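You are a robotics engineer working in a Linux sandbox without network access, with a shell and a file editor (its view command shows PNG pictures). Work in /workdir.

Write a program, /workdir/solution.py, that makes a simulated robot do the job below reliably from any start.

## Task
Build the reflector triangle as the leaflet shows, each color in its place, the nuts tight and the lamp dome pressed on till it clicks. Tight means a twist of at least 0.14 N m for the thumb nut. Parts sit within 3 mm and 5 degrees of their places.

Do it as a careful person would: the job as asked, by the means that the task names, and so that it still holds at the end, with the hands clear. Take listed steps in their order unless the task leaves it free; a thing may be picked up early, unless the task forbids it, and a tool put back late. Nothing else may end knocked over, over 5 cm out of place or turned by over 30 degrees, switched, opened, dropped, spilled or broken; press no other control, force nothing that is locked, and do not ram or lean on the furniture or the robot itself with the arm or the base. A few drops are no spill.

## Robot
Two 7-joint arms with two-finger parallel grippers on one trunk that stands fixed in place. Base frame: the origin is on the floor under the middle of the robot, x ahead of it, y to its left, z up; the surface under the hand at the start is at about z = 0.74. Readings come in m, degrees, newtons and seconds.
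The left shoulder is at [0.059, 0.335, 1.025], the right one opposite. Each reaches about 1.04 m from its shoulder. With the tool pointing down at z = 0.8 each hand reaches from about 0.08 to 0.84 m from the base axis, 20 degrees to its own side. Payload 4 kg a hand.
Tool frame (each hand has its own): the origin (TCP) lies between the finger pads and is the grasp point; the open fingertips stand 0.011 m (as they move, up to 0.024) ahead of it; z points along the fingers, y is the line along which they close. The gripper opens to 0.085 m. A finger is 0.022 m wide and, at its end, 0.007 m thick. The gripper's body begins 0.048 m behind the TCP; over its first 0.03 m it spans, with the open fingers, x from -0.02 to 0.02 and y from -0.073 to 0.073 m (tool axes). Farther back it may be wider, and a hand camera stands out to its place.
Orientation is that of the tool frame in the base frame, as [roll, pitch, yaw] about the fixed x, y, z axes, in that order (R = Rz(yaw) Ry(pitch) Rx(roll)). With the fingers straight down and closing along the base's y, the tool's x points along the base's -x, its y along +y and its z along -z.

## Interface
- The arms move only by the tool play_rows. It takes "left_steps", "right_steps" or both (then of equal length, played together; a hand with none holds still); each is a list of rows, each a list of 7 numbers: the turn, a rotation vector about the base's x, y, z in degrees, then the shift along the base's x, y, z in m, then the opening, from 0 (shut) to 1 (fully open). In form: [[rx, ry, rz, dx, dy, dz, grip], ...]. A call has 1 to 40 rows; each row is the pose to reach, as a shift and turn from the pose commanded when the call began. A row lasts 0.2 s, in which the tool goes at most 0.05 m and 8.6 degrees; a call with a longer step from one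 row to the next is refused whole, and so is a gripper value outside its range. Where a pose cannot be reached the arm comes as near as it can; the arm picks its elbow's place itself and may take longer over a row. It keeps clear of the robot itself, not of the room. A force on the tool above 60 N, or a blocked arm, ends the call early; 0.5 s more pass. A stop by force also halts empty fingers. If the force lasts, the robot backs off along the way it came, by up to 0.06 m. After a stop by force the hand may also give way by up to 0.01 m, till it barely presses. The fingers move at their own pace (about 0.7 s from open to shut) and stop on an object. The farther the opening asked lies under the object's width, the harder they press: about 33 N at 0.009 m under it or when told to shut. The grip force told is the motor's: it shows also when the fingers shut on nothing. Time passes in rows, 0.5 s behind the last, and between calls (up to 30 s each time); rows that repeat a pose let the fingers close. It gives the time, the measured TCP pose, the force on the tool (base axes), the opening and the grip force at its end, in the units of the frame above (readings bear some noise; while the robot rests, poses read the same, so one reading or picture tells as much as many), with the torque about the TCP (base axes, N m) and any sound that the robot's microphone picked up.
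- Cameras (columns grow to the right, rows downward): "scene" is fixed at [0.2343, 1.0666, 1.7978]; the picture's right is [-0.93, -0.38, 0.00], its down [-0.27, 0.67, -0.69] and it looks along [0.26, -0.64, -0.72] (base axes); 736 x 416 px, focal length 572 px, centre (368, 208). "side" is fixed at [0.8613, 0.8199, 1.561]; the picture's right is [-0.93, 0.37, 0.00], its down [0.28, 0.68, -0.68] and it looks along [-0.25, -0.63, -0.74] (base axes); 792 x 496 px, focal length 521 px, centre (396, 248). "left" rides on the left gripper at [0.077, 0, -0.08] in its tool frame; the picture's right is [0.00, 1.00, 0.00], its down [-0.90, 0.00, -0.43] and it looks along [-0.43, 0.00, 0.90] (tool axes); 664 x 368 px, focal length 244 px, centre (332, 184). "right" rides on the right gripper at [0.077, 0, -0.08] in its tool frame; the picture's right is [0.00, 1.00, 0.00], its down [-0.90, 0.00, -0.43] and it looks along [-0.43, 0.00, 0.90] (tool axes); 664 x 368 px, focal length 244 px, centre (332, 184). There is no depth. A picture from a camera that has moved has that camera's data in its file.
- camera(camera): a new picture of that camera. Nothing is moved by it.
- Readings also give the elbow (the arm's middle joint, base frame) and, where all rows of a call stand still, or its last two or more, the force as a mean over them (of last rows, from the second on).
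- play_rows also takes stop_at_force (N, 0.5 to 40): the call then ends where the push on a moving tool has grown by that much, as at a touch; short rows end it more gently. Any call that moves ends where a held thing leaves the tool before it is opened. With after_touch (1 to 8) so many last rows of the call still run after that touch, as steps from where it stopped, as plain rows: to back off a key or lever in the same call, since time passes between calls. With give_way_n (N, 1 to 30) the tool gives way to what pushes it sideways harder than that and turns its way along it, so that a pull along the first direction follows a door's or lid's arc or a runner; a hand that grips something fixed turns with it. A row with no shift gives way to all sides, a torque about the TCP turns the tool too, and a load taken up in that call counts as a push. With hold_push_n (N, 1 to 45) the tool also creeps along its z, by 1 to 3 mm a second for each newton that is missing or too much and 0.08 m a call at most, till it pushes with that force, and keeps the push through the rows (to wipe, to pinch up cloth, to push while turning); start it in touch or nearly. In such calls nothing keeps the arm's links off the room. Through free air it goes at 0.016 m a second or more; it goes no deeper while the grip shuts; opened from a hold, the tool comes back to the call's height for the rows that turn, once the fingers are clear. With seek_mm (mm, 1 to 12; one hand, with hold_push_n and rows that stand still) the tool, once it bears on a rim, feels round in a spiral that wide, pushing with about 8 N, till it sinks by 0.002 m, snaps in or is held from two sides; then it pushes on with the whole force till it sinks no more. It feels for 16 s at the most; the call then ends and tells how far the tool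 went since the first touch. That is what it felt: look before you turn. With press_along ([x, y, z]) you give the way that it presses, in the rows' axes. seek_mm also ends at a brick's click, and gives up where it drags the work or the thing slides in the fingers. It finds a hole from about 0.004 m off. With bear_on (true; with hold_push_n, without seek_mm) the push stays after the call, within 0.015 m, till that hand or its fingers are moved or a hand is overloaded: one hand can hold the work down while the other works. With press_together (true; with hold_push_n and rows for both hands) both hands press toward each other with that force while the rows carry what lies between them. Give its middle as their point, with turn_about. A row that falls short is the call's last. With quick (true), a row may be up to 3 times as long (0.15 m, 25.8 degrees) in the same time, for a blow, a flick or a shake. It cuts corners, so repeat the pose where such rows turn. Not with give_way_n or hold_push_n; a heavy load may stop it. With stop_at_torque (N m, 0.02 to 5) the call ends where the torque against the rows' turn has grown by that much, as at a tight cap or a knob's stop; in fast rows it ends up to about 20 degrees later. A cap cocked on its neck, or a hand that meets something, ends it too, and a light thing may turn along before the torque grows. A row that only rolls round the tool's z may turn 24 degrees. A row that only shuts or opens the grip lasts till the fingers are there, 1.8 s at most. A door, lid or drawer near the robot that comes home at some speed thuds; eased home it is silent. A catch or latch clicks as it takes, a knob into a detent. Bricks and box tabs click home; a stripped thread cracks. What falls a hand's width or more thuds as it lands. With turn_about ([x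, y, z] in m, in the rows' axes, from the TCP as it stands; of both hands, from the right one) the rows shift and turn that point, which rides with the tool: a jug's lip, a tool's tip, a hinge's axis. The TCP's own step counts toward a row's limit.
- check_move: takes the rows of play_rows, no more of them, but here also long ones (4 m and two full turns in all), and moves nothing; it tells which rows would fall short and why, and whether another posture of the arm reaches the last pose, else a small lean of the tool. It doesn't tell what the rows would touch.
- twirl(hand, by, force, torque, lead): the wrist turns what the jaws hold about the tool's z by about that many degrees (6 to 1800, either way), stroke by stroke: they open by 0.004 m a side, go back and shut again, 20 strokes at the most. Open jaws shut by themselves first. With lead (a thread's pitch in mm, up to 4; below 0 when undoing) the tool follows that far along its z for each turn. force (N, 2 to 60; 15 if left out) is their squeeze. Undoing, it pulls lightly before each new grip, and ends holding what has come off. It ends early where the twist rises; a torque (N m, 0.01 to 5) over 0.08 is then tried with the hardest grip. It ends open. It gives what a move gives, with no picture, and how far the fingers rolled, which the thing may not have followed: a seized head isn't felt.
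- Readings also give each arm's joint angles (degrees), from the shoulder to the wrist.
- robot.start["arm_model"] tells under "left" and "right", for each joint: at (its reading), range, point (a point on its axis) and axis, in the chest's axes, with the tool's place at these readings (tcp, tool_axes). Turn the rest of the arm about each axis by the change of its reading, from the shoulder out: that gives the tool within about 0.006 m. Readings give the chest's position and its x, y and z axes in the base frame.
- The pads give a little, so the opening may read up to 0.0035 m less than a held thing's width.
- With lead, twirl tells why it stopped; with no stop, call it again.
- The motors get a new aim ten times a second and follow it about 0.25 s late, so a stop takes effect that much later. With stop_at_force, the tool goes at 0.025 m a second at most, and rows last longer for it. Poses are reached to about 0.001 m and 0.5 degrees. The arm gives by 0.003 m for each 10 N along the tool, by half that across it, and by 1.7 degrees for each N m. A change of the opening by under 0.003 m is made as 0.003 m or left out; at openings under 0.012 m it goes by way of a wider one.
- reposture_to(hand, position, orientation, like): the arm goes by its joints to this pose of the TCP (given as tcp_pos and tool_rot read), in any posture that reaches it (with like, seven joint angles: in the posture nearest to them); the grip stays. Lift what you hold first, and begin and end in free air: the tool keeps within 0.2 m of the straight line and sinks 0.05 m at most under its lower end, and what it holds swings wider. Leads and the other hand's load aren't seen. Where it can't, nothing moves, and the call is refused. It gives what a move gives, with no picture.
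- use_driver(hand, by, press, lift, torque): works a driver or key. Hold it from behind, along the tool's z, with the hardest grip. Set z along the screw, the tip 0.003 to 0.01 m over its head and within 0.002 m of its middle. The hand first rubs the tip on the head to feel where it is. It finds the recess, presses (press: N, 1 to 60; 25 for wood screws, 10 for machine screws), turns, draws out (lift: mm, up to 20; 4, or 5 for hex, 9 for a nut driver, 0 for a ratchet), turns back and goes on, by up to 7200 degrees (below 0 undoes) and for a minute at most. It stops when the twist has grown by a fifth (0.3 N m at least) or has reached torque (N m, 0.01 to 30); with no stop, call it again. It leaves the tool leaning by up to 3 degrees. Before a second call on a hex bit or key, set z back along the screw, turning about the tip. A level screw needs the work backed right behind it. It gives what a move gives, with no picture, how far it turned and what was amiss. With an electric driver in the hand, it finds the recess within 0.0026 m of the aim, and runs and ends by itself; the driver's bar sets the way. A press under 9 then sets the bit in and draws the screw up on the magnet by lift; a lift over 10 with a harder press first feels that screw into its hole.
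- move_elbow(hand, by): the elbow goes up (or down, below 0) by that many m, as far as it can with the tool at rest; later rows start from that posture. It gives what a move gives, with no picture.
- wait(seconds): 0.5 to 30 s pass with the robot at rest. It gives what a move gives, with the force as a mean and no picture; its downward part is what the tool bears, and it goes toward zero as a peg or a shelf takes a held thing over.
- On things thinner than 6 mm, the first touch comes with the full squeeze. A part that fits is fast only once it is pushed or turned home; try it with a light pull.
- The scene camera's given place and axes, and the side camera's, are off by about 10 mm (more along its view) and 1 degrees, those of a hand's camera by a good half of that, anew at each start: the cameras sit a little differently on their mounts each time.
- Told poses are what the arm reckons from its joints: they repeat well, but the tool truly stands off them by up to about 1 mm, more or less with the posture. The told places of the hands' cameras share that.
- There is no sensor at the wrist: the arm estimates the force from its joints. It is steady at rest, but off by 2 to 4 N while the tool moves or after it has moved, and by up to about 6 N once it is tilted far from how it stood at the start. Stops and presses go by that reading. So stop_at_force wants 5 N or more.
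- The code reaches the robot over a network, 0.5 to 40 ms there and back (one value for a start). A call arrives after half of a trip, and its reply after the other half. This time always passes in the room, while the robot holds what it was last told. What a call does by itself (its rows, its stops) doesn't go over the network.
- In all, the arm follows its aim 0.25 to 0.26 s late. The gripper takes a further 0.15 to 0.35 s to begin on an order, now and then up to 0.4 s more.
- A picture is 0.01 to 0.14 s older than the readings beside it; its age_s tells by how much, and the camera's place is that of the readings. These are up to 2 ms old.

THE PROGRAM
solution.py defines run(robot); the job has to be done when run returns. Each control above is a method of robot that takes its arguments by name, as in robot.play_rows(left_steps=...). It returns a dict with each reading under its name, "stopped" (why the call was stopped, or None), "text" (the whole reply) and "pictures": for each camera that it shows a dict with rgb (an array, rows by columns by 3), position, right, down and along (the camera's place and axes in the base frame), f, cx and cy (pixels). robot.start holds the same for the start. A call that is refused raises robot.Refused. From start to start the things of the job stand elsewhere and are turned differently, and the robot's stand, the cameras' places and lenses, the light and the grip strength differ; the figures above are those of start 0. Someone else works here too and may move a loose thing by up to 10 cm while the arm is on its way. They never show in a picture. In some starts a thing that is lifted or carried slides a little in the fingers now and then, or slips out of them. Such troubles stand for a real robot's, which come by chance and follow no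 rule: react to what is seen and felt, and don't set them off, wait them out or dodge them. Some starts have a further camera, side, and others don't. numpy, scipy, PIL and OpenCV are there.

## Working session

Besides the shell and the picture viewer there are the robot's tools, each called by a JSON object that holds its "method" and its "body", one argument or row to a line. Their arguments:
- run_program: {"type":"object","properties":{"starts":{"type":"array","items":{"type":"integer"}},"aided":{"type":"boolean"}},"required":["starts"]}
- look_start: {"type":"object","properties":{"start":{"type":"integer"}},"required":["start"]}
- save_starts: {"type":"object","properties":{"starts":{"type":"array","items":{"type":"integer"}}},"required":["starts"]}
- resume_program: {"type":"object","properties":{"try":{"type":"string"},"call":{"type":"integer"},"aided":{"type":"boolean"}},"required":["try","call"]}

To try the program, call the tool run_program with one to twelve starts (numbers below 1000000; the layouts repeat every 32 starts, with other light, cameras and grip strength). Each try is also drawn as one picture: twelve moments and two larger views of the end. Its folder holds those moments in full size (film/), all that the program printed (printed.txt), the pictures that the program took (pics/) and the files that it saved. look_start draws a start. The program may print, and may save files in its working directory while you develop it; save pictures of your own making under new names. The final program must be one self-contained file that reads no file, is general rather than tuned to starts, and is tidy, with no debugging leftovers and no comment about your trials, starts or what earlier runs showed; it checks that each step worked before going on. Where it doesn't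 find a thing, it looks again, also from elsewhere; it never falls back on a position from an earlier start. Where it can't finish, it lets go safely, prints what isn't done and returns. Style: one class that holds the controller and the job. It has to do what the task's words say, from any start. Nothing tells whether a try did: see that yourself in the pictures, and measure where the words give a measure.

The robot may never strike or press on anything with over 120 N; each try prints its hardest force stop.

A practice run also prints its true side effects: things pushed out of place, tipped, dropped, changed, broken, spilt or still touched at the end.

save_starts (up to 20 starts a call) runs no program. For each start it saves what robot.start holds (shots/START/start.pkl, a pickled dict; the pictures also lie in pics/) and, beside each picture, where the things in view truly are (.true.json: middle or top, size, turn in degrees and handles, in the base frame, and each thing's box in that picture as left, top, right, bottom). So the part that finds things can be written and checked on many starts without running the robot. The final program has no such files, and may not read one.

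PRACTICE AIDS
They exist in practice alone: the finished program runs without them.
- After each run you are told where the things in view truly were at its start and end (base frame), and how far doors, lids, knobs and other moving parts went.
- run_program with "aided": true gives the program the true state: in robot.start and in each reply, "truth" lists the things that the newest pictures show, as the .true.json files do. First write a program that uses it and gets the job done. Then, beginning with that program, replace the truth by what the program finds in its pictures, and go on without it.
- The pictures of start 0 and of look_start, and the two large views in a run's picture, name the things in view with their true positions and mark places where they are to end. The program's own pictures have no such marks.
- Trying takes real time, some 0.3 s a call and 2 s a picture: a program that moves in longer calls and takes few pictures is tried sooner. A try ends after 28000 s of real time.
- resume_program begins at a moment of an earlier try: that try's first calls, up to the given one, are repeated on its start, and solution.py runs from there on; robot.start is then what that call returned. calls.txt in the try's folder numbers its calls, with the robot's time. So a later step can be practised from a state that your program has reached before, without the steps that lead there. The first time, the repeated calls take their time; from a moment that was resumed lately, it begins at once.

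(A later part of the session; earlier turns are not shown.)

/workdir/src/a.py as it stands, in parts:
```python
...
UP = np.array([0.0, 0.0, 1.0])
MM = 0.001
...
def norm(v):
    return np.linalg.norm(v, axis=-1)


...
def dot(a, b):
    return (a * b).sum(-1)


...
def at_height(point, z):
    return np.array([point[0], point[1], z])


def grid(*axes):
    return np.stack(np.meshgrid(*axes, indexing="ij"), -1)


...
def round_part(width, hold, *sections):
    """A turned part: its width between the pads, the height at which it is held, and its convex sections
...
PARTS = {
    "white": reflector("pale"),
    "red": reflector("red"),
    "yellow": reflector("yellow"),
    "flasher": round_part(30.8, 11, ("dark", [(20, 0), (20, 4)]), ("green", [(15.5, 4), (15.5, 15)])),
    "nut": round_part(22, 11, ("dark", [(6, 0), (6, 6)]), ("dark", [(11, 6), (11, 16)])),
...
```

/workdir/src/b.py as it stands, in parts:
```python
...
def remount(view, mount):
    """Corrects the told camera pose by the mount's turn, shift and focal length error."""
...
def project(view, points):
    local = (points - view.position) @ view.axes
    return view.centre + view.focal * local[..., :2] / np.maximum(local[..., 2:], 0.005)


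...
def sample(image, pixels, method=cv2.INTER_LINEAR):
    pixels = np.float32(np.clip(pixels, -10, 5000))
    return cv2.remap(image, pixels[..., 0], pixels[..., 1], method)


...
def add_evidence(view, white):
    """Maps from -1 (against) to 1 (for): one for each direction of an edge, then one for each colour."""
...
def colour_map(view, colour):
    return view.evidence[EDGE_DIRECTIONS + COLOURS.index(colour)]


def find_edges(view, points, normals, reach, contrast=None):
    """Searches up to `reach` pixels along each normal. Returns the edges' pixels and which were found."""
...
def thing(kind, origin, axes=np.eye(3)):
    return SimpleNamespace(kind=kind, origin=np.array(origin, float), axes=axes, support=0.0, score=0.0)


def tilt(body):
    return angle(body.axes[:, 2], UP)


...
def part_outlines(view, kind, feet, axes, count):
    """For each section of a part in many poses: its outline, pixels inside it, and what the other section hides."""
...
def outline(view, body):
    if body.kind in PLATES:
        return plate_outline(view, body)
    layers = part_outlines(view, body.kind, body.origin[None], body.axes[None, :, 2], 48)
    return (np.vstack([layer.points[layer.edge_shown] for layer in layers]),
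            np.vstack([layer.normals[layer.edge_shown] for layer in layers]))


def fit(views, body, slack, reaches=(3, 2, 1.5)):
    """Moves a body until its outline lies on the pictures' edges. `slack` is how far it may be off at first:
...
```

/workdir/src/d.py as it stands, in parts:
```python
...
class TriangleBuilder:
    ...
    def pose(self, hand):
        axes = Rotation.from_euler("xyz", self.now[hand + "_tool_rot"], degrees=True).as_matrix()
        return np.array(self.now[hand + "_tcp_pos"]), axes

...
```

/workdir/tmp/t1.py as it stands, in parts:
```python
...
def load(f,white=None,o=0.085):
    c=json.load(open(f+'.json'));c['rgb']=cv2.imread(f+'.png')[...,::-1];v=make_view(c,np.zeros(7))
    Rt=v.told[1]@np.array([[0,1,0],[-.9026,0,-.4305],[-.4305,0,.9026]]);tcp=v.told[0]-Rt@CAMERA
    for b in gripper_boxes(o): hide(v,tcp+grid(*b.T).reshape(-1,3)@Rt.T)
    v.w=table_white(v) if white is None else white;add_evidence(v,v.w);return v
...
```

```bash
cd /workdir; cat runs/016_start49/log.txt | cut -c1-150; for d in runs/016*; do echo $d; grep -v "^cal\|^survey\|^close\|^leaf" $d/log.txt | cut -c1-200; done
```

```text
cal right 6.1 [0.5905 0.0508 1.003 ] [25.3, 61.5, -61.8, 26.3, 53.0, 104.3, 137.3] [0.395, -0.181, 1.2311]
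cal right 8.1 [0.5554 0.0694 0.8919] [24.3, 49.7, -45.2, 80.1, 64.4, 61.8, 90.8] [0.3528, -0.2059, 1.2999]
cal right 10.3 [0.5685 0.0169 0.8885] [16.6, 56.6, -45.3, 58.2, 37.2, 78.2, 73.0] [0.397, -0.2381, 1.26]
cal right 12.7 [ 0.5976 -0.0341  0.853 ] [-10.6, 54.5, -49.5, 86.7, 22.1, 35.6, 43.6] [0.3929, -0.4001, 1.2729]
cal right 15.0 [0.5451 0.0576 0.889 ] [31.6, 51.2, -16.8, 57.8, 13.9, 72.7, -28.9] [0.3412, -0.164, 1.29]
cal right 17.1 [0.4863 0.1298 0.8451] [69.7, 49.1, 12.4, 81.5, 34.7, 45.5, -97.9] [0.1759, -0.0331, 1.299]
cal right 19.7 [0.5402 0.0567 0.8927] [28.8, 46.5, -5.7, 66.9, -11.4, 63.4, -99.7] [0.3302, -0.1879, 1.3151]
right [ 0.136   0.0969  0.1813  0.0021 -0.0036  0.006  -0.0005] [0.5766 0.0706 0.7526] 0.08716897886613162 [123.1738 122.375  111.666 ] 25.35985326766
survey right 27.5 [ 0.7273 -0.1399  0.9619] [-1.2, 54.6, -49.4, 50.8, 43.0, 74.0, 129.4] [0.4, -0.3451, 1.2721]
survey right 30.3 [ 0.7104 -0.3865  0.9641] [-21.8, 53.4, -47.9, 50.6, 38.7, 81.2, 136.5] [0.368, -0.4607, 1.2789]
survey right 31.8 [ 0.5659 -0.3391  0.9646] [-30.1, 40.6, -53.5, 79.6, 32.4, 75.7, 126.0] [0.2901, -0.4721, 1.3472]
survey right 34.3 [ 0.4181 -0.2039  0.9638] [-25.7, 28.8, -65.4, 103.6, 28.7, 66.8, 122.4] [0.234, -0.424, 1.396]
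close right 36.6 [ 0.6488 -0.421   0.854 ] [-29.1, 56.7, -46.1, 66.9, 39.2, 71.5, 132.9] [0.362, -0.5062, 1.2601]
close right 38.3 [ 0.6522 -0.3563  0.8129] [-23.0, 59.2, -45.0, 70.3, 41.6, 66.3, 124.5] [0.3881, -0.4768, 1.244]
close right 41.2 [ 0.5607 -0.4796  0.8496] [-42.2, 49.2, -46.6, 85.7, 38.7, 61.8, 128.4] [0.2889, -0.547, 1.303]
close right 42.9 [ 0.5771 -0.4137  0.8068] [-33.2, 52.4, -43.4, 87.4, 40.8, 56.9, 119.3] [0.333, -0.517, 1.2848]
close right 45.7 [ 0.465  -0.4679  0.8496] [-50.3, 40.1, -48.0, 105.2, 37.2, 51.8, 119.8] [0.2249, -0.5399, 1.3498]
close right 47.4 [ 0.4878 -0.4063  0.8075] [-38.7, 44.7, -44.5, 105.9, 42.0, 47.6, 112.7] [0.284, -0.519, 1.3271]
close right 51.1 [ 0.7313 -0.2057  0.8556] [-0.4, 68.2, -46.0, 36.0, 42.2, 85.7, 141.9] [0.449, -0.3398, 1.1851]
close right 52.8 [ 0.7172 -0.1398  0.8159] [4.7, 70.3, -44.7, 38.8, 42.1, 81.0, 135.5] [0.4541, -0.3049, 1.1709]
cal left 58.4 [0.5898 0.2017 1.0023] [2.5, 36.3, -21.8, 66.0, 13.3, 80.2, 141.8] [0.3071, 0.325, 1.3651]
cal left 61.0 [0.5488 0.0658 0.8807] [34.7, 33.9, -6.0, 99.2, 39.4, 37.2, 98.4] [0.2561, 0.201, 1.3739]
cal left 63.1 [0.6242 0.0821 0.8774] [19.0, 50.6, -10.5, 60.0, 8.5, 70.2, 88.9] [0.3679, 0.23, 1.2929]
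cal left 65.3 [0.498  0.1423 0.8424] [-15.7, 36.4, -31.8, 117.1, -25.5, 16.0, 82.5] [0.2959, 0.4029, 1.3648]
cal left 67.7 [0.5378 0.0742 0.8772] [40.1, 40.8, 21.3, 81.4, -16.1, 60.5, -8.3] [0.2748, 0.1561, 1.3419]
cal left 69.7 [0.4612 0.0669 0.8335] [89.6, 47.8, 54.2, 115.0, -10.6, 20.7, -63.8] [0.07, 0.015, 1.304]
cal left 72.2 [0.6121 0.0631 0.8825] [35.0, 49.8, 34.9, 68.6, -43.3, 72.2, -77.8] [0.3288, 0.1499, 1.294]
left [ 0.3865  0.1316 -0.2757 -0.0013  0.007  -0.0043  0.0058] [0.5759 0.0697 0.7537] 0.04029734345700096 [138.0938 135.875  123.165 ] 89.183197259902
survey left 80.0 [0.4605 0.5151 0.9637] [-25.7, 22.3, -1.0, 94.3, 0.4, 63.2, 151.9] [0.201, 0.4041, 1.4139]
survey left 82.3 [0.7076 0.4873 0.9643] [-14.6, 48.9, -2.3, 46.8, 2.0, 77.5, 147.6] [0.3651, 0.4149, 1.3021]
survey left 84.6 [0.7421 0.1615 0.9651] [12.0, 56.6, -7.2, 30.9, 6.2, 85.5, 149.5] [0.4041, 0.2621, 1.2569]
survey left 86.8 [0.4368 0.0986 0.9637] [20.3, 23.5, -15.9, 93.7, 7.1, 63.7, 145.1] [0.218, 0.2782, 1.4108]
close left 90.0 [0.7454 0.1569 0.8655] [12.1, 60.0, -6.7, 42.0, 6.5, 71.5, 148.2] [0.417, 0.259, 1.2361]
close left 90.9 [0.7118 0.2048 0.8149] [8.4, 61.2, -6.6, 48.5, 6.1, 70.6, 147.6] [0.425, 0.2811, 1.2278]
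close left 95.3 [ 0.7125 -0.0941  0.8719] [30.4, 60.0, -8.6, 44.4, 10.1, 55.1, 142.4] [0.3769, 0.1511, 1.236]
close left 96.2 [ 0.701  -0.0462  0.8147] [26.9, 62.7, -9.6, 47.3, 10.0, 56.5, 145.1] [0.395, 0.1659, 1.2191]
leaflet left 99.5 [0.7725 0.1005 0.9672] [41.4, 47.0, 21.7, 68.9, 28.2, 38.6, 111.7] [0.2959, 0.13, 1.31]
{'name': 'back plate', 'centre': [0.606, 0.07, 0.764], 'size': [0.25, 0.223, 0.031], 'yaw': -90.0, 'tilt': 0, 'foot_top_z': [0.749, 0.78]} 121.9402234
runs/016_start0
right [ 0.4698  0.25    0.6468 -0.0008  0.0036 -0.0099  0.0002] [0.6276 0.2202 0.7536] -0.11495457345333107 [141.2812 135.2637 125.    ] 23.12235116958618
left [-0.5085  0.0862 -0.0437 -0.0003 -0.0005 -0.0027 -0.0075] [0.6268 0.2204 0.7529] 0.48527334888599616 [135.6582 134.4355 127.7344] 84.88573718070984
{'name': 'back plate', 'centre': [0.656, 0.22, 0.764], 'size': [0.25, 0.223, 0.031], 'yaw': -90.0, 'tilt': 0, 'foot_top_z': [0.749, 0.78]} 126.62120819091797
runs/016_start33
right [ 0.3052  0.6058 -1.1344 -0.0048 -0.0056 -0.0057  0.0078] [0.5766 0.0712 0.7542] 0.25555243288136137 [122.8125 118.4062 110.5625] 49.95306181907654
left [ 0.6283  0.4788  0.1146  0.0007 -0.0008  0.0024  0.0014] [0.5766 0.0713 0.7534] 0.179002439058424 [110.625  112.6479 107.1621] 111.77632546424866
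{'name': 'back plate', 'centre': [0.606, 0.07, 0.764], 'size': [0.25, 0.223, 0.031], 'yaw': -90.0, 'tilt': 0, 'foot_top_z': [0.749, 0.78]} 141.80585503578186
runs/016_start35
right [-0.2078 -1.0337 -0.0127  0.001  -0.0017 -0.0021  0.0067] [0.5768 0.2699 0.7533] 0.03329964977108496 [131.5352 125.5859 114.8633] 25.90237331390381
left [-0.2761 -0.395  -0.6341  0.0041  0.0005 -0.0101  0.003 ] [0.5767 0.2695 0.7542] 0.4675894963113901 [124.5752 123.7871 118.625 ] 84.97126913070679
{'name': 'back plate', 'centre': [0.606, 0.27, 0.764], 'size': [0.25, 0.223, 0.031], 'yaw': -90.0, 'tilt': 0, 'foot_top_z': [0.749, 0.78]} 133.77781081199646
runs/016_start38
right [-0.5715  0.6567 -0.2505 -0.0033 -0.0068 -0.0056  0.0087] [0.5763 0.2204 0.754 ] 0.22897140006466157 [148.1016 144.7832 134.5293] 52.38215637207031
left [-0.2152  0.2213 -0.0002  0.0027 -0.0032  0.0114 -0.0146] [0.5776 0.2195 0.7537] 0.022567949765432898 [125.0625 123.     113.4375] 107.28872013092041
{'name': 'back plate', 'centre': [0.606, 0.22, 0.764], 'size': [0.25, 0.223, 0.031], 'yaw': -90.0, 'tilt': 0, 'foot_top_z': [0.749, 0.78]} 152.1607961654663
runs/016_start49
right [ 0.136   0.0969  0.1813  0.0021 -0.0036  0.006  -0.0005] [0.5766 0.0706 0.7526] 0.08716897886613162 [123.1738 122.375  111.666 ] 25.359853267669678
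left [ 0.3865  0.1316 -0.2757 -0.0013  0.007  -0.0043  0.0058] [0.5759 0.0697 0.7537] 0.04029734345700096 [138.0938 135.875  123.165 ] 89.18319725990295
{'name': 'back plate', 'centre': [0.606, 0.07, 0.764], 'size': [0.25, 0.223, 0.031], 'yaw': -90.0, 'tilt': 0, 'foot_top_z': [0.749, 0.78]} 121.94022345542908
runs/016_start55
right [ 0.0415  0.1439 -0.5105 -0.0001  0.0047  0.007   0.0099] [0.5758 0.1702 0.7526] 0.22489177872607646 [181.9883 170.5312 155.0791] 24.233203411102295
left [-0.1677  0.1127 -0.0918 -0.0027  0.0029 -0.0067 -0.001 ] [0.577  0.1703 0.7547] 0.52778781307763 [152.     145.7188 133.5645] 86.38678431510925
{'name': 'back plate', 'centre': [0.606, 0.17, 0.764], 'size': [0.25, 0.223, 0.031], 'yaw': -90.0, 'tilt': 0, 'foot_top_z': [0.749, 0.78]} 117.41421413421631
```

```bash
cd /workdir
cat > tools/off.py <<'E'
import pickle,glob,time,sys,os,json
exec(''.join(open('/workdir/src/'+n+'.py').read() for n in 'abc' if os.path.exists('/workdir/src/'+n+'.py')))
np.set_printoptions(precision=4,suppress=True,linewidth=200)
def views(d,tags=None,hand=None,ev=True,idx=None):
    D=pickle.load(open(d+'/rec.pkl','rb'));out=[]
    for i,r in enumerate(D['rec']):
        if (tags and r['tag'] not in tags) or (hand and r['hand']!=hand) or (idx is not None and i not in idx):continue
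        v=SimpleNamespace(**r);v.i=i;v.rgb=np.float32(v.rgb);remount(v,D['mount'][v.hand]);v.white=D['white'][v.hand]
        if ev:add_evidence(v,v.white)
        else:v.image=v.rgb/np.float32(v.white)
        out.append(v)
    return out,D
def bgr(v,gam=0.8): return (255*np.clip(v.rgb/v.white.max()/1.45,0,1)**gam).astype(np.uint8)[...,::-1].copy()
def crop(v,c,half,size,gam=0.7):
    sc=size/2/half;c=np.array(c);X,Y=np.meshgrid(np.arange(size)/sc-half+c[0],np.arange(size)/sc-half+c[1])
    return sample(bgr(v,gam),np.stack([X,Y],-1),cv2.INTER_CUBIC),(lambda uv:((uv-c+half)*sc))
def dots(im,uv,col=(0,255,0),r=0.8):
    for p in uv:
        if abs(p).max()<9000:cv2.circle(im,(int(p[0]*16),int(p[1]*16)),int(r*16),col,-1,cv2.LINE_AA,4)
def show(v,b,size=200,txt='',draw=True):
    P,n=outline(v,b);uv=project(v,P);c=(uv.max(0)+uv.min(0))/2;im,m=crop(v,c,np.ptp(uv,axis=0).max()*0.68,size)
    if draw:dots(im,m(uv))
    cv2.putText(im,txt,(2,11),0,0.4,(255,255,0),1);return im
def sheet(ims,cols,f='/workdir/tmp/m.png'):
    ims=list(ims)+[ims[0]*0]*(-len(ims)%cols);cv2.imwrite(f,np.vstack([np.hstack(ims[i:i+cols]) for i in range(0,len(ims),cols)]))
def classes(v):
    pal=np.array([(0,0,255),(0,128,255),(0,255,255),(0,255,0),(255,255,255),(140,140,140),(120,0,60)],np.uint8)
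    e=v.evidence[8:];return pal[e.argmax(0)]*(e.max(0)>0)[...,None]
E
cat > tmp/t2.py <<'E'
exec(open('tools/off.py').read())
ims=[]
for d,k in (('33',2),('35',6),('38',0),('55',3)):
    v=views('runs/016_start'+d,['survey'])[0][k]
    ims+=[bgr(v),classes(v),cv2.cvtColor(np.uint8(v.edge*255),cv2.COLOR_GRAY2BGR)]
sheet(ims,3)
E
python3 tmp/t2.py
```

```text
(no output)
```

View /workdir/tmp/m.png

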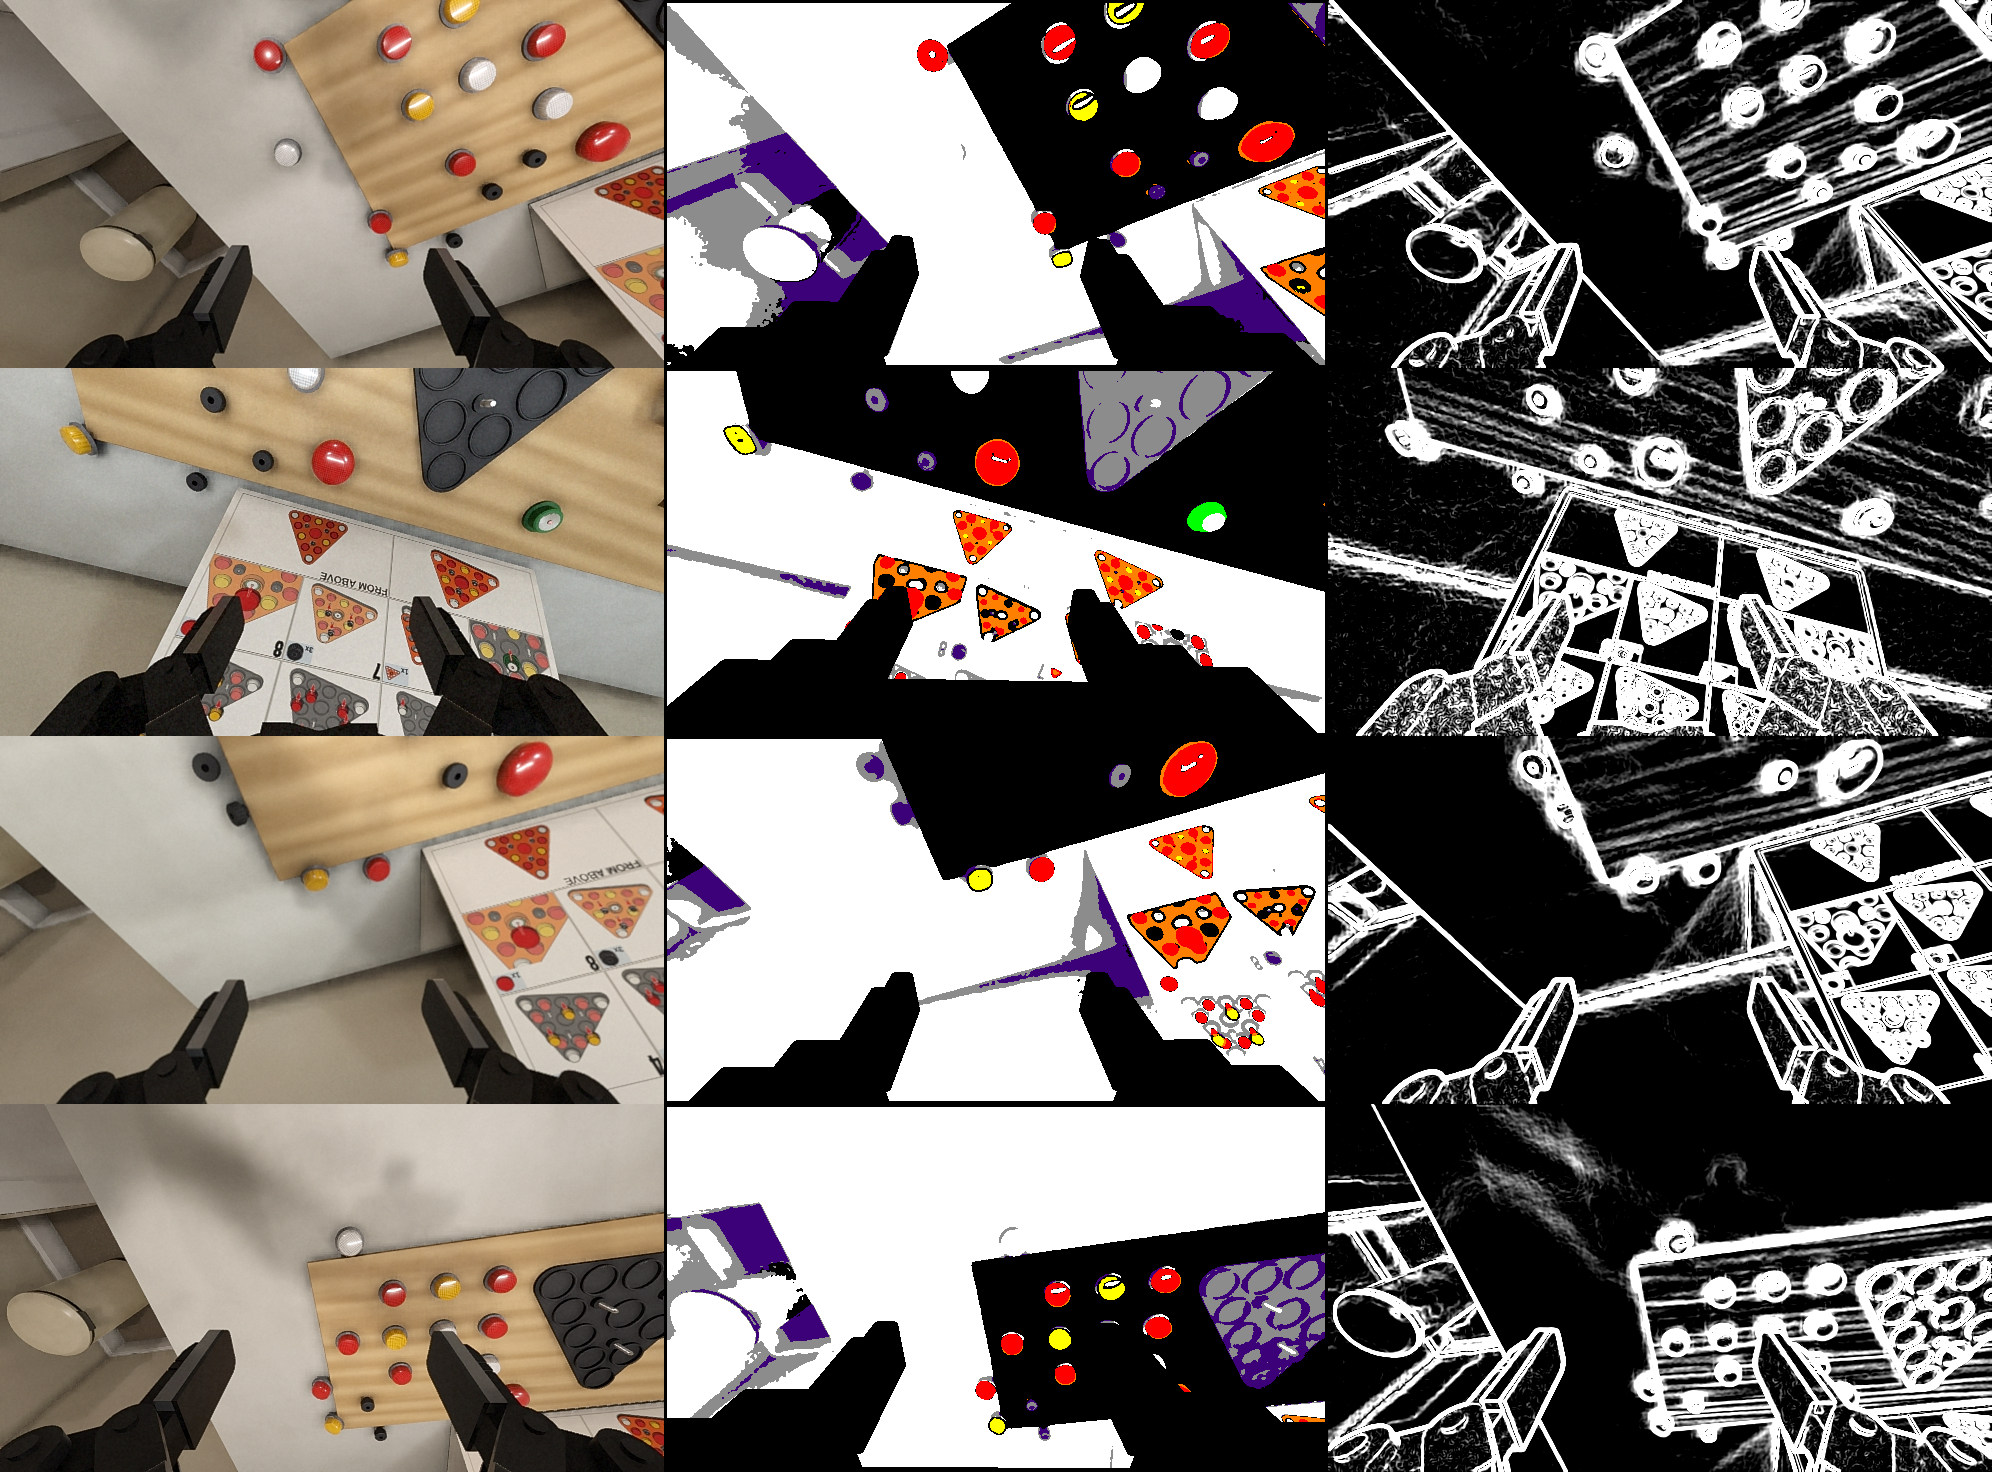

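```bash
cd /workdir; cat > tmp/t3.py <<'E'
exec(open('tools/off.py').read())
ims=[];L=[]
for d in ('0','33','35','38','49','55'):
    vs,D=views('runs/016_start'+d,['survey','leaflet'],ev=False);c=D['plate'][0]
    spots=grid(c[0]+np.arange(0.13,0.28,.001),c[1]+np.arange(-.45,.45,.001),[0.74])[:,:,0]
    im=np.zeros(spots.shape,np.uint8);best=np.full(spots.shape[:2],9.)
    for v in vs[:-1]:
        uv=project(v,spots);dist=np.where(sample(v.free,uv,0)>0,norm(spots-v.position),9);m=dist<best;im[m]=sample(bgr(v),uv)[m];best[m]=dist[m]
    for y in range(0,900,50):cv2.line(im,(y,68),(y,72),(255,0,0),1)
    ims.append(im);L.append(cv2.resize(bgr(vs[-1])[::-1,::-1],(540,300)))
cv2.imwrite('tmp/m.png',np.hstack([np.vstack(ims),np.vstack(L[1:4])]))
E
python3 tmp/t3.py
```

```text
Traceback (most recent call last):
  File "/workdir/tmp/t3.py", line 11, in <module>
    cv2.imwrite('tmp/m.png',np.hstack([np.vstack(ims),np.vstack(L[1:4])]))
                            ~~~~~~~~~^^^^^^^^^^^^^^^^^^^^^^^^^^^^^^^^^^^^
ValueError: all the input array dimensions except for the concatenation axis must match exactly, but along dimension 0, the array at index 0 has size 906 and the array at index 1 has size 900
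```

View /workdir/tmp/m.png

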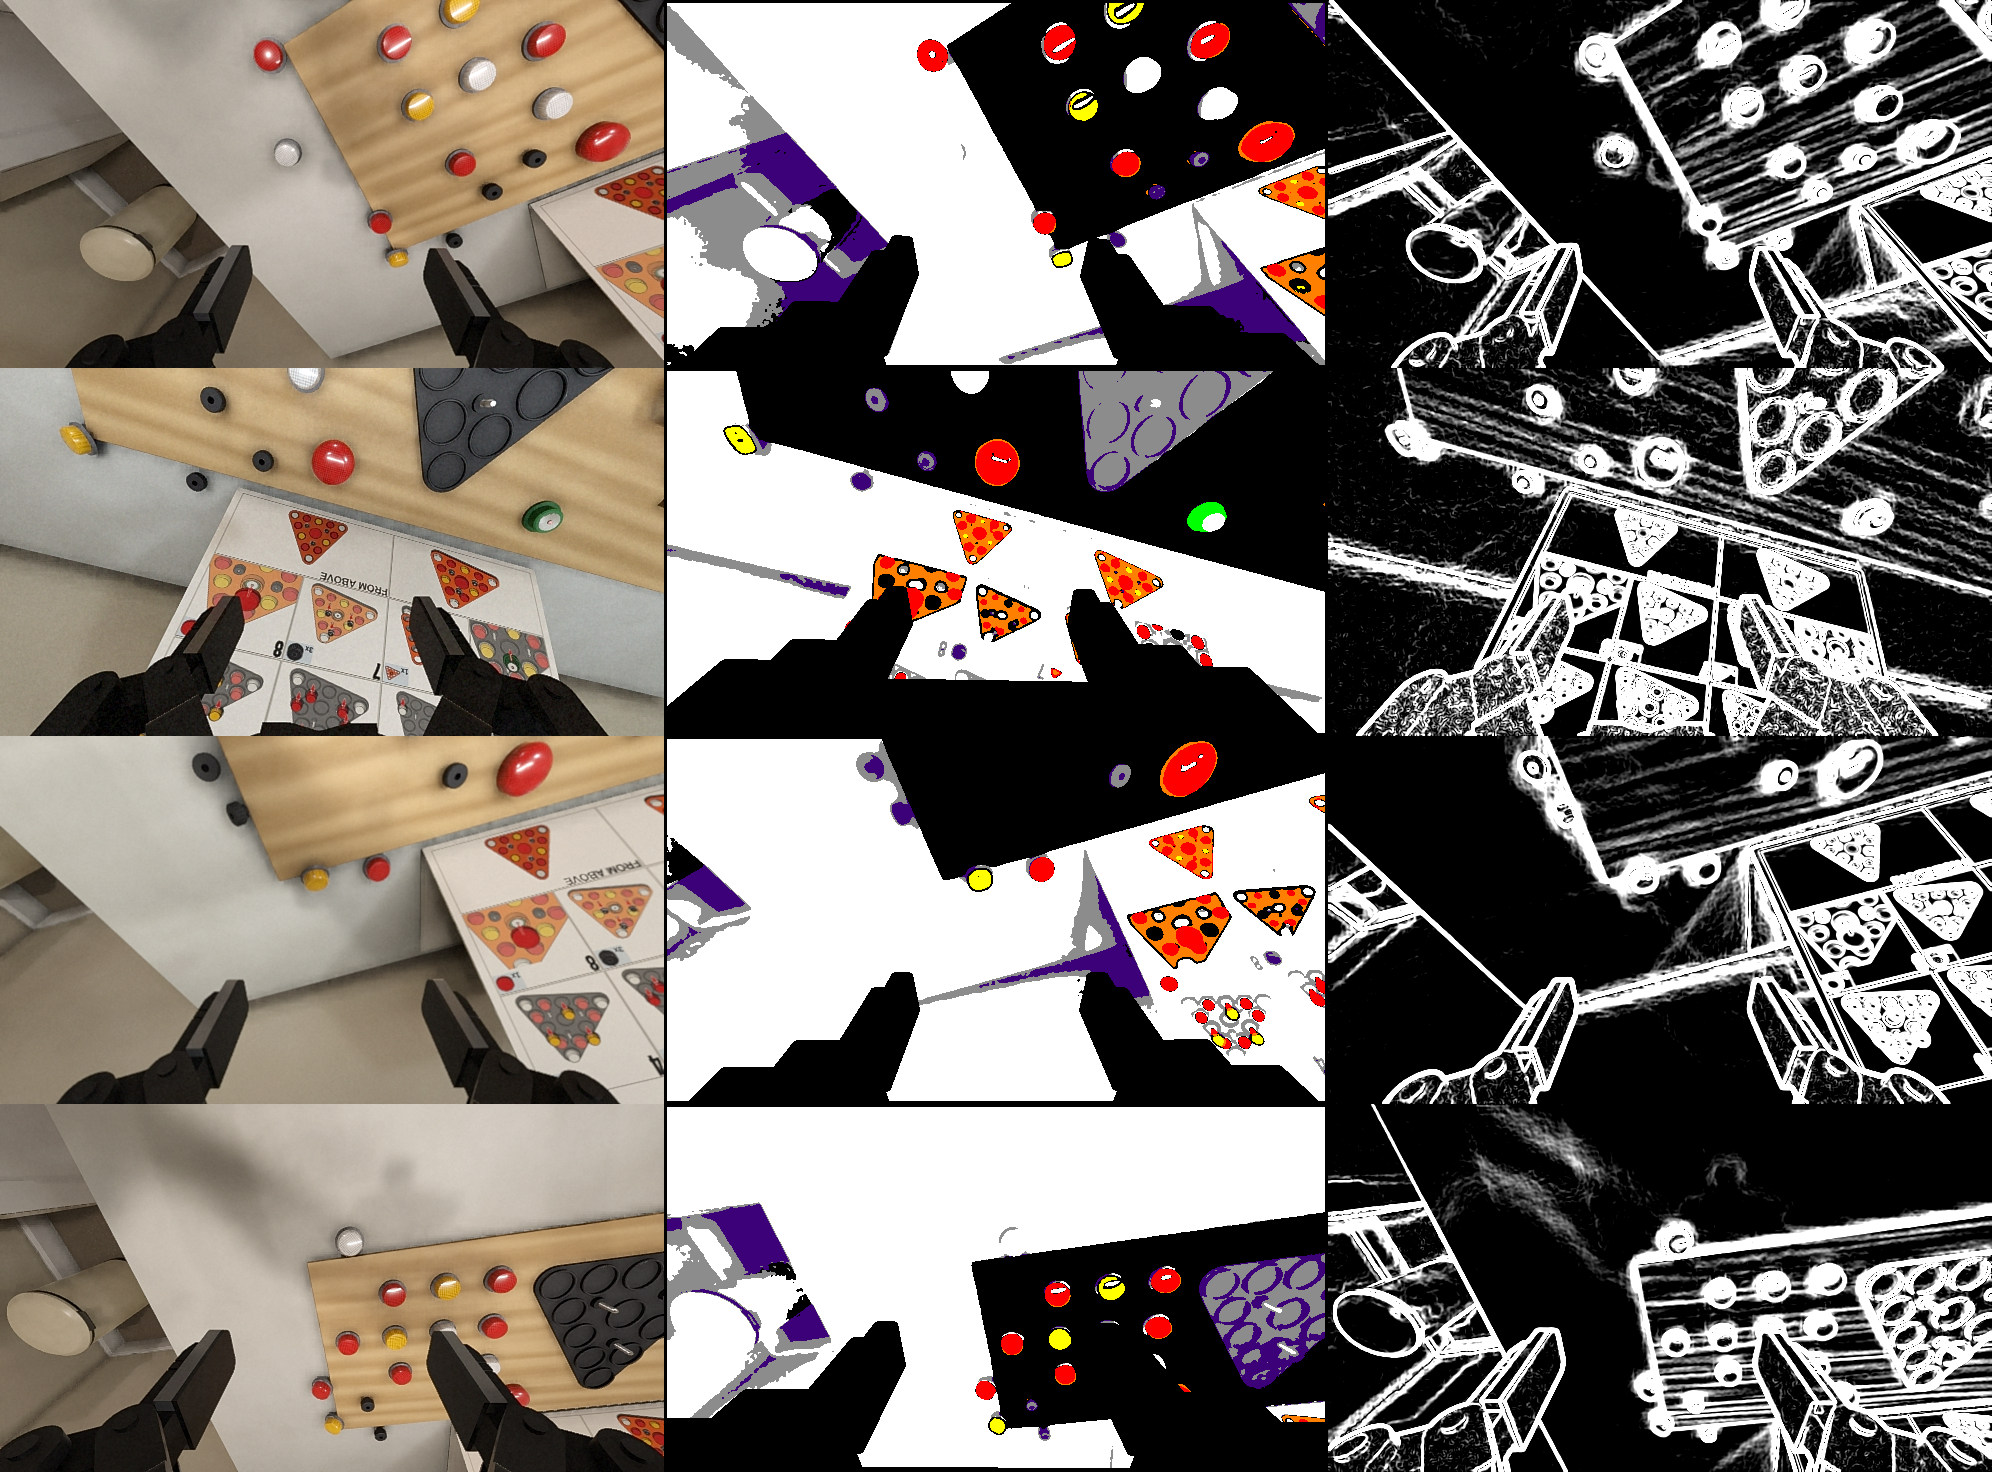

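```bash
cd /workdir; sed -i 's/(540,300)/(544,302)/' tmp/t3.py; rm tmp/m.png; python3 tmp/t3.py
```

```text
(no output)
```

View /workdir/tmp/m.png

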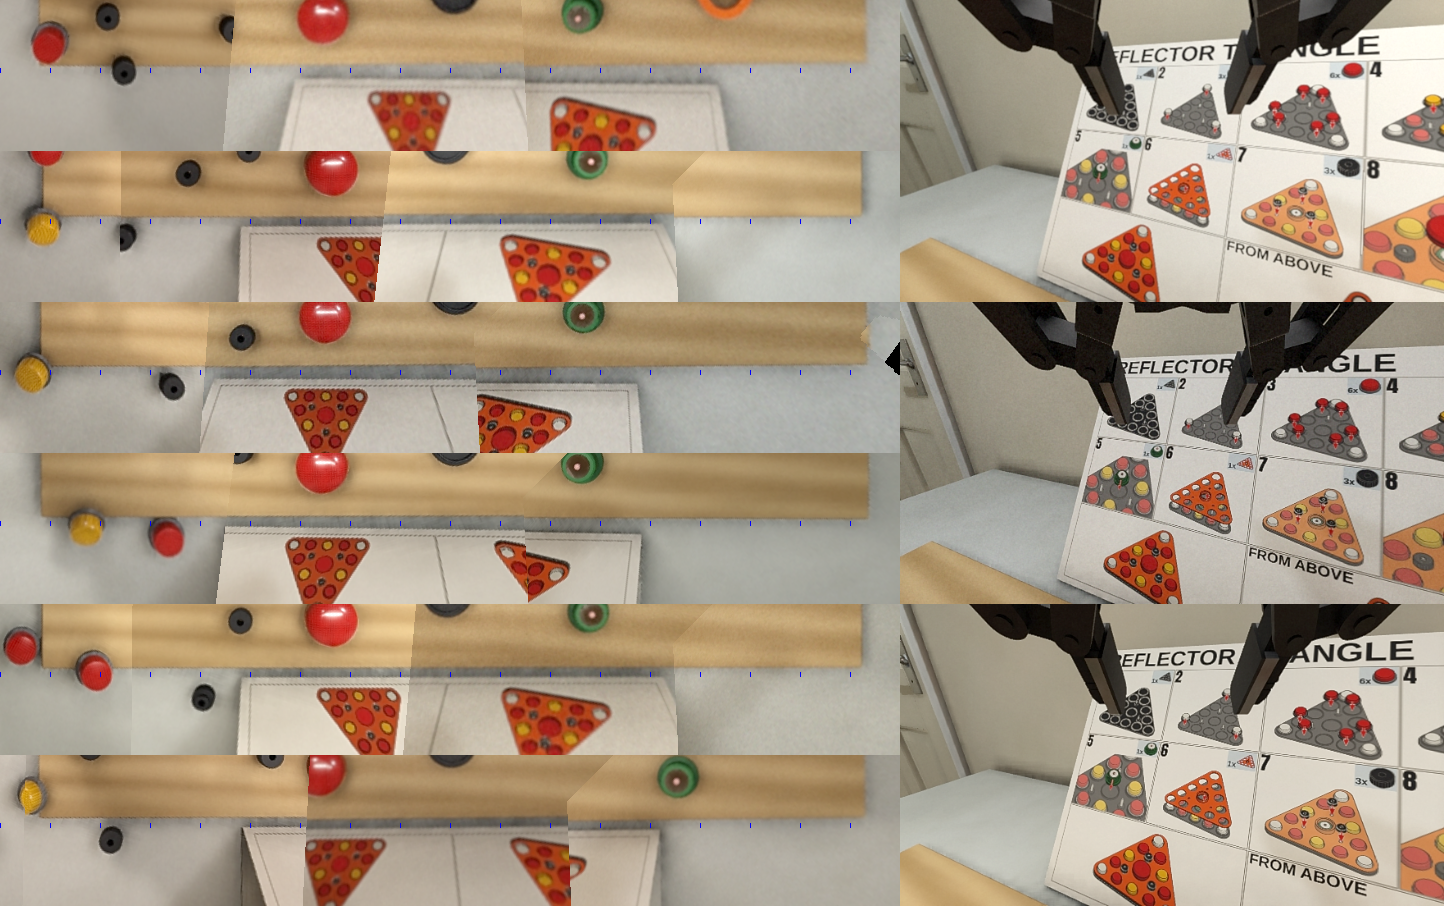

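```bash
cd /workdir
cat > tmp/t4.py <<'E'
exec(open('tools/off.py').read())
KIND={'white':'white','red r':'red','yello':'yellow','flash':'flasher','thumb':'nut'}
def pairs(d,ev=False):
    vs,D=views('runs/016_start'+d,['close'],ev=ev)
    for a,b in zip(vs[::2],vs[1::2]):
        p=b.pose[0]+b.pose[1][:,2]*0.07;t=min(D['truth'],key=lambda t:norm(np.array(t['centre'])-p))
        if norm(np.array(t['centre'])-p)>0.03: yield [a,b],'dome',at_height(p,0.749),dict(tilt=0,centre=at_height(p,.759))
        else: yield [a,b],KIND[t['name'][:5]],np.array(t['centre'])-UP*0.009,t
if __name__=='__main__':
  ims=[]
  for d in ('33','35','55'):
    for vs,k,foot,t in pairs(d):
        b=fit(vs,thing(k,foot),(3,3,3,15,15,0),(5,3,2,1.5))
        print(d,k,t['tilt'],((b.origin-foot)*1000).round(1),round(tilt(b),1),round(b.support,2));ims.append((k,[show(v,b,190,k) for v in vs]))
  ims.sort(key=lambda x:x[0]);sheet([i for k,p in ims for i in p][:50],10)
E
python3 tmp/t4.py
```

```text
33 yellow 25 [-1.6  1.   0.8] 2.9 0.55
33 red 0 [0.7 1.6 1.7] 2.8 0.75
33 white 0 [1.2 0.7 1.6] 3.8 0.91
33 nut 0 [0.9 2.3 0.4] 0.7 0.82
33 flasher 0 [0.5 1.4 0.1] 2.3 0.93
33 dome 0 [ 0.8  1.9 -0.4] 1.5 0.88
35 yellow 24 [-1.4  0.6  0.4] 11.3 0.72
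35 white 16 [0.8 0.1 1.9] 12.1 0.85
35 red 0 [ 0.1 -0.1  0.4] 1.3 0.95
35 white 0 [-0.4  0.4  2.3] 2.8 0.87
35 red 0 [-0.4  0.2  2.2] 2.1 0.86
35 yellow 0 [-0.4  0.3  2.5] 2.4 0.92
35 flasher 0 [-0.1 -0.   2. ] 1.9 0.82
35 nut 0 [-0.1 -0.   2.7] 4.2 0.67
35 dome 0 [ 0.6  1.6 -0.3] 9.8 0.78
55 yellow 23 [-1.3  1.2 -0.9] 10.2 0.73
55 red 17 [-0.7  2.4  1.5] 14.1 0.85
55 white 0 [-1.1  0.1  1.7] 3.6 0.95
55 nut 0 [-1.3  0.4 -0.6] 3.7 1.0
55 flasher 0 [-0.7  1.7  0.4] 18.3 0.6
55 dome 0 [-0.3  0.  -1. ] 2.6 0.7
```

View /workdir/tmp/m.png

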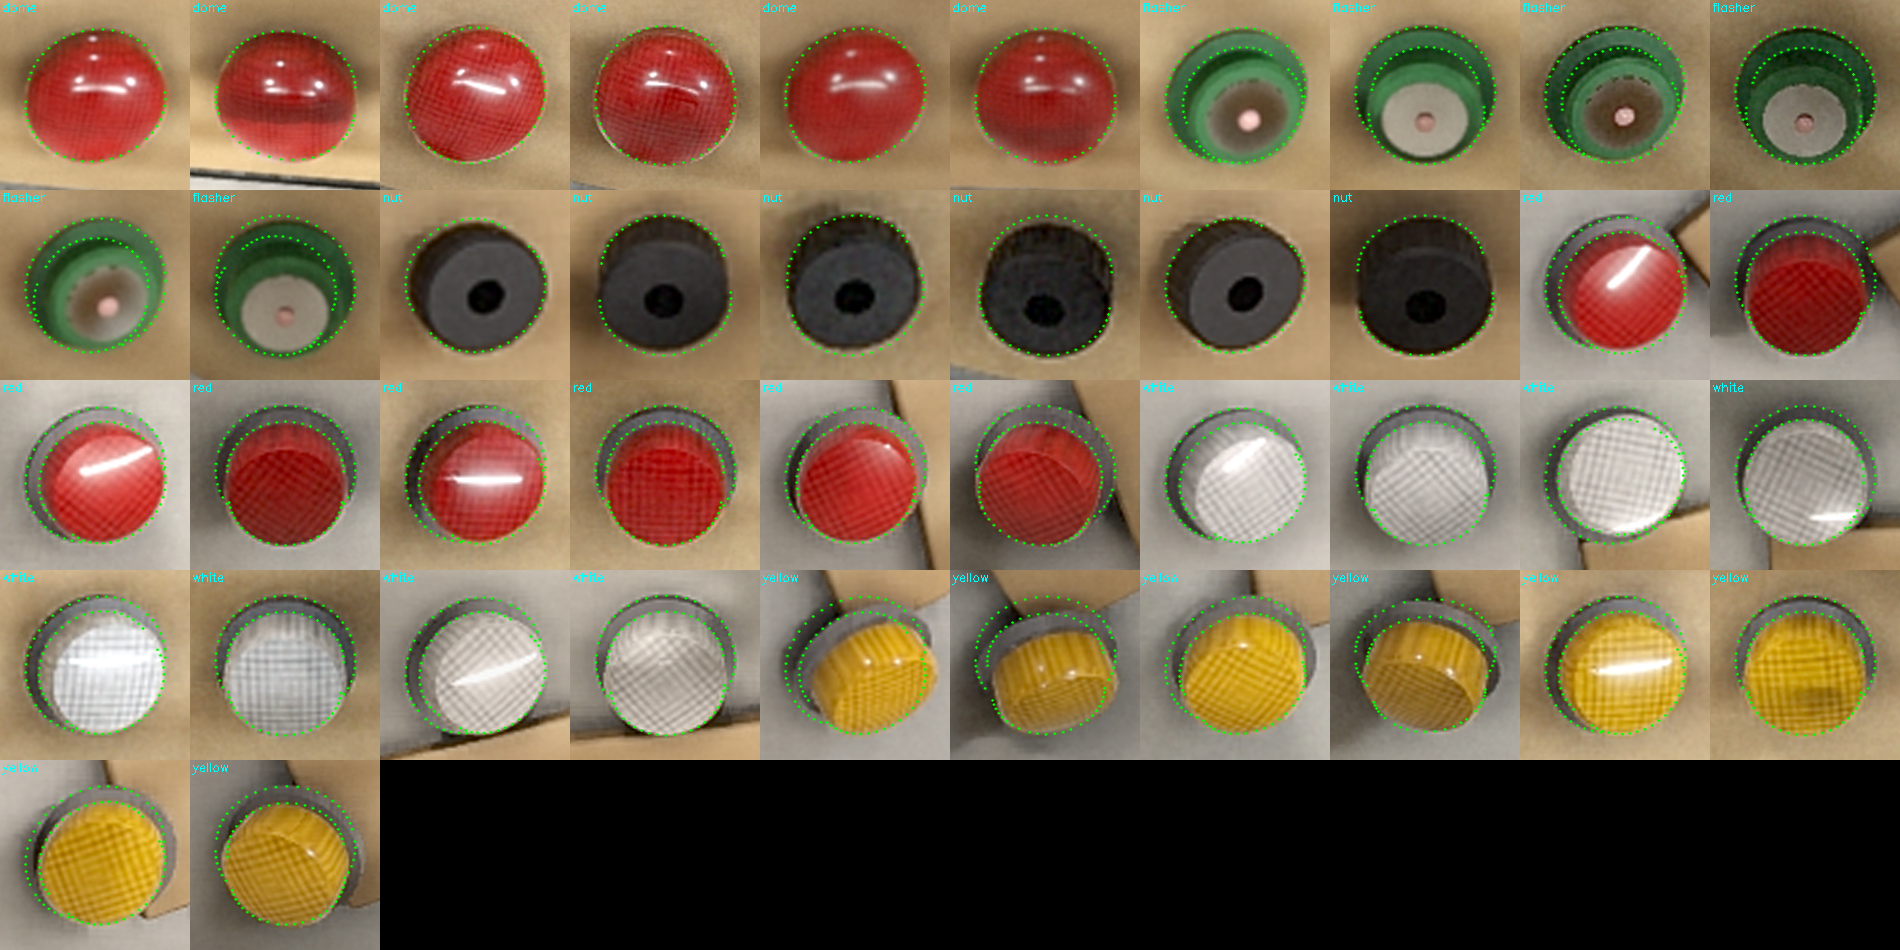

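```bash
cd /workdir; cat > tmp/t5.py <<'E'
__name__='x';exec(open('tmp/t4.py').read())
A=[p for d in ('0','33','35','38','49','55') for p in pairs(d) if p[3]['tilt']==0]
t=np.radians(np.arange(0,90,15))
M={'refl':(lambda x:round_part(1,1,('grey',[(x[0],0),(x[0],x[1])]),('red',[(x[2],x[1]),(x[3],x[4]),(x[3]*.6,x[4]+(18-x[4])*.64)])),[18,2.5,15,14,16]),
'flasher':(lambda x:round_part(1,1,('green',[(x[0],0),(x[0],x[1])]),('green',[(x[2],x[1]),(x[2],x[3])])),[20,4,15.5,15]),
'nut':(lambda x:round_part(1,1,('dark',[(6,0),(6,x[1])]),('dark',[(x[0],x[1]),(x[0],x[2])])),[11,6,16]),
'dome':(lambda x:round_part(1,1,('red',[(x[0],0)]+[(x[1]*np.cos(a),x[2]+x[3]*np.sin(a)) for a in t])),[24,24,12,8])}
for name,(mk,x) in M.items():
    x=np.array(x,float);S=[]
    for vs,k,foot,tt in A:
        if k==name or (name=='refl' and k in('red','white','yellow')):
            foot=at_height(foot,0.749 if foot[2]>0.745 else 0.74)
            S+=[[v,thing('nut',foot)] for v in vs]
    for it in range(8):
        PARTS['nut']=mk(x);H=np.eye(len(x))*1.;g=np.zeros(len(x))
        for s in S:
            v=s[0];PARTS['nut']=mk(x);b=s[1]=fit([v],s[1],(3,3,0,0,0,0),(4,2,1.5) if it==0 else (1.5,))
            L=part_outlines(v,'nut',b.origin[None],UP[None],48);sh=np.concatenate([l.edge_shown[0] for l in L])
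            def pix(y):
                PARTS['nut']=mk(y[2:]);return np.vstack([l.pixels[0] for l in part_outlines(v,'nut',(b.origin+np.r_[y[:2],0]*MM)[None],UP[None],48)])[sh]
            P,n=outline(v,b);e,ok=find_edges(v,P,n,2);y=np.r_[0,0,x];p0=pix(y);r=dot(e-p0,n)[ok]
            J=np.array([dot(pix(y+d*.01)-p0,n)[ok]*100 for d in np.eye(len(y))]).T;w=1/(1+(r/.6)**2)
            a=(J.T*w)@J;c=(J.T*w)@r;K=a[2:,:2]@np.linalg.inv(a[:2,:2]+np.eye(2)*1e-3);H+=a[2:,2:]-K@a[:2,2:];g+=c[2:]-K@c[:2]
        x=x+np.linalg.solve(H,g)
    print(name,x.round(2),np.mean([s[1].support for s in S]).round(2));print((np.array([S[i][1].origin-S[i+1][1].origin for i in range(0,len(S),2)])[:8,:2]*1000).round(1).T)
E
python3 tmp/t5.py
cat > tmp/t6.py <<'E'
exec(open('tools/off.py').read())
for d in ('33','35','49'):
    vs,D=views('runs/016_start'+d,['survey','leaflet','cal'],'left');c=D['plate'][0];R=[]
    for lean in range(20,50,2):
      for x0 in (0.196,0.2,0.204,0.208):
        g=grid(np.arange(0.01,.25,.002),np.arange(-.15,.15,.002));spots=np.array([c[0]+x0,c[1],0.74])+g[...,:1]*[np.sin(np.radians(lean)),0,np.cos(np.radians(lean))]+g[...,1:]*[0,1,0]
        F=np.array([sample(v.free,project(v,spots),0) for v in vs]);O=np.array([sample(colour_map(v,'orange'),project(v,spots))>0 for v in vs])
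        R.append((round((O.sum(0)**2/np.maximum(F.sum(0),1)).sum()/O.sum(),3),lean,x0))
    print(sorted(R)[-3:])
E
python3 tmp/t6.py
```

```text
refl [18.01  4.43 15.09 14.19 14.74] 0.92
[[-0.   0.6 -0.1 -0.6 -0.8 -1.3  0.1 -0.5]
 [ 0.3 -0.   0.3  0.8 -0.1  0.8  0.5 -0.4]]
flasher [20.03  4.19 15.7  14.7 ] 0.96
[[ 0.5  0.6 -1.1  1.5 -0.2 -1.5]
 [ 0.3  0.6 -1.1  1.4 -0.5 -0.5]]
nut [11.01  6.6  15.32] 1.0
[[ 0.8  1.2 -2.  -0.4  0.6 -0. ]
 [ 0.1  0.4 -0.6  0.5 -0.5 -0.5]]
dome [23.17 23.5  12.72  9.68] 0.88
[[-0.4  0.  -0.4  0.3  0.2 -1. ]
 [-0.4 -0.2 -1.1  0.3 -0.6 -1. ]]
[(np.float64(0.88), 32, 0.196), (np.float64(0.896), 28, 0.2), (np.float64(0.904), 30, 0.196)]
[(np.float64(0.823), 32, 0.2), (np.float64(0.834), 28, 0.204), (np.float64(0.834), 30, 0.2)]
[(np.float64(0.891), 32, 0.196), (np.float64(0.893), 28, 0.2), (np.float64(0.895), 30, 0.196)]
```

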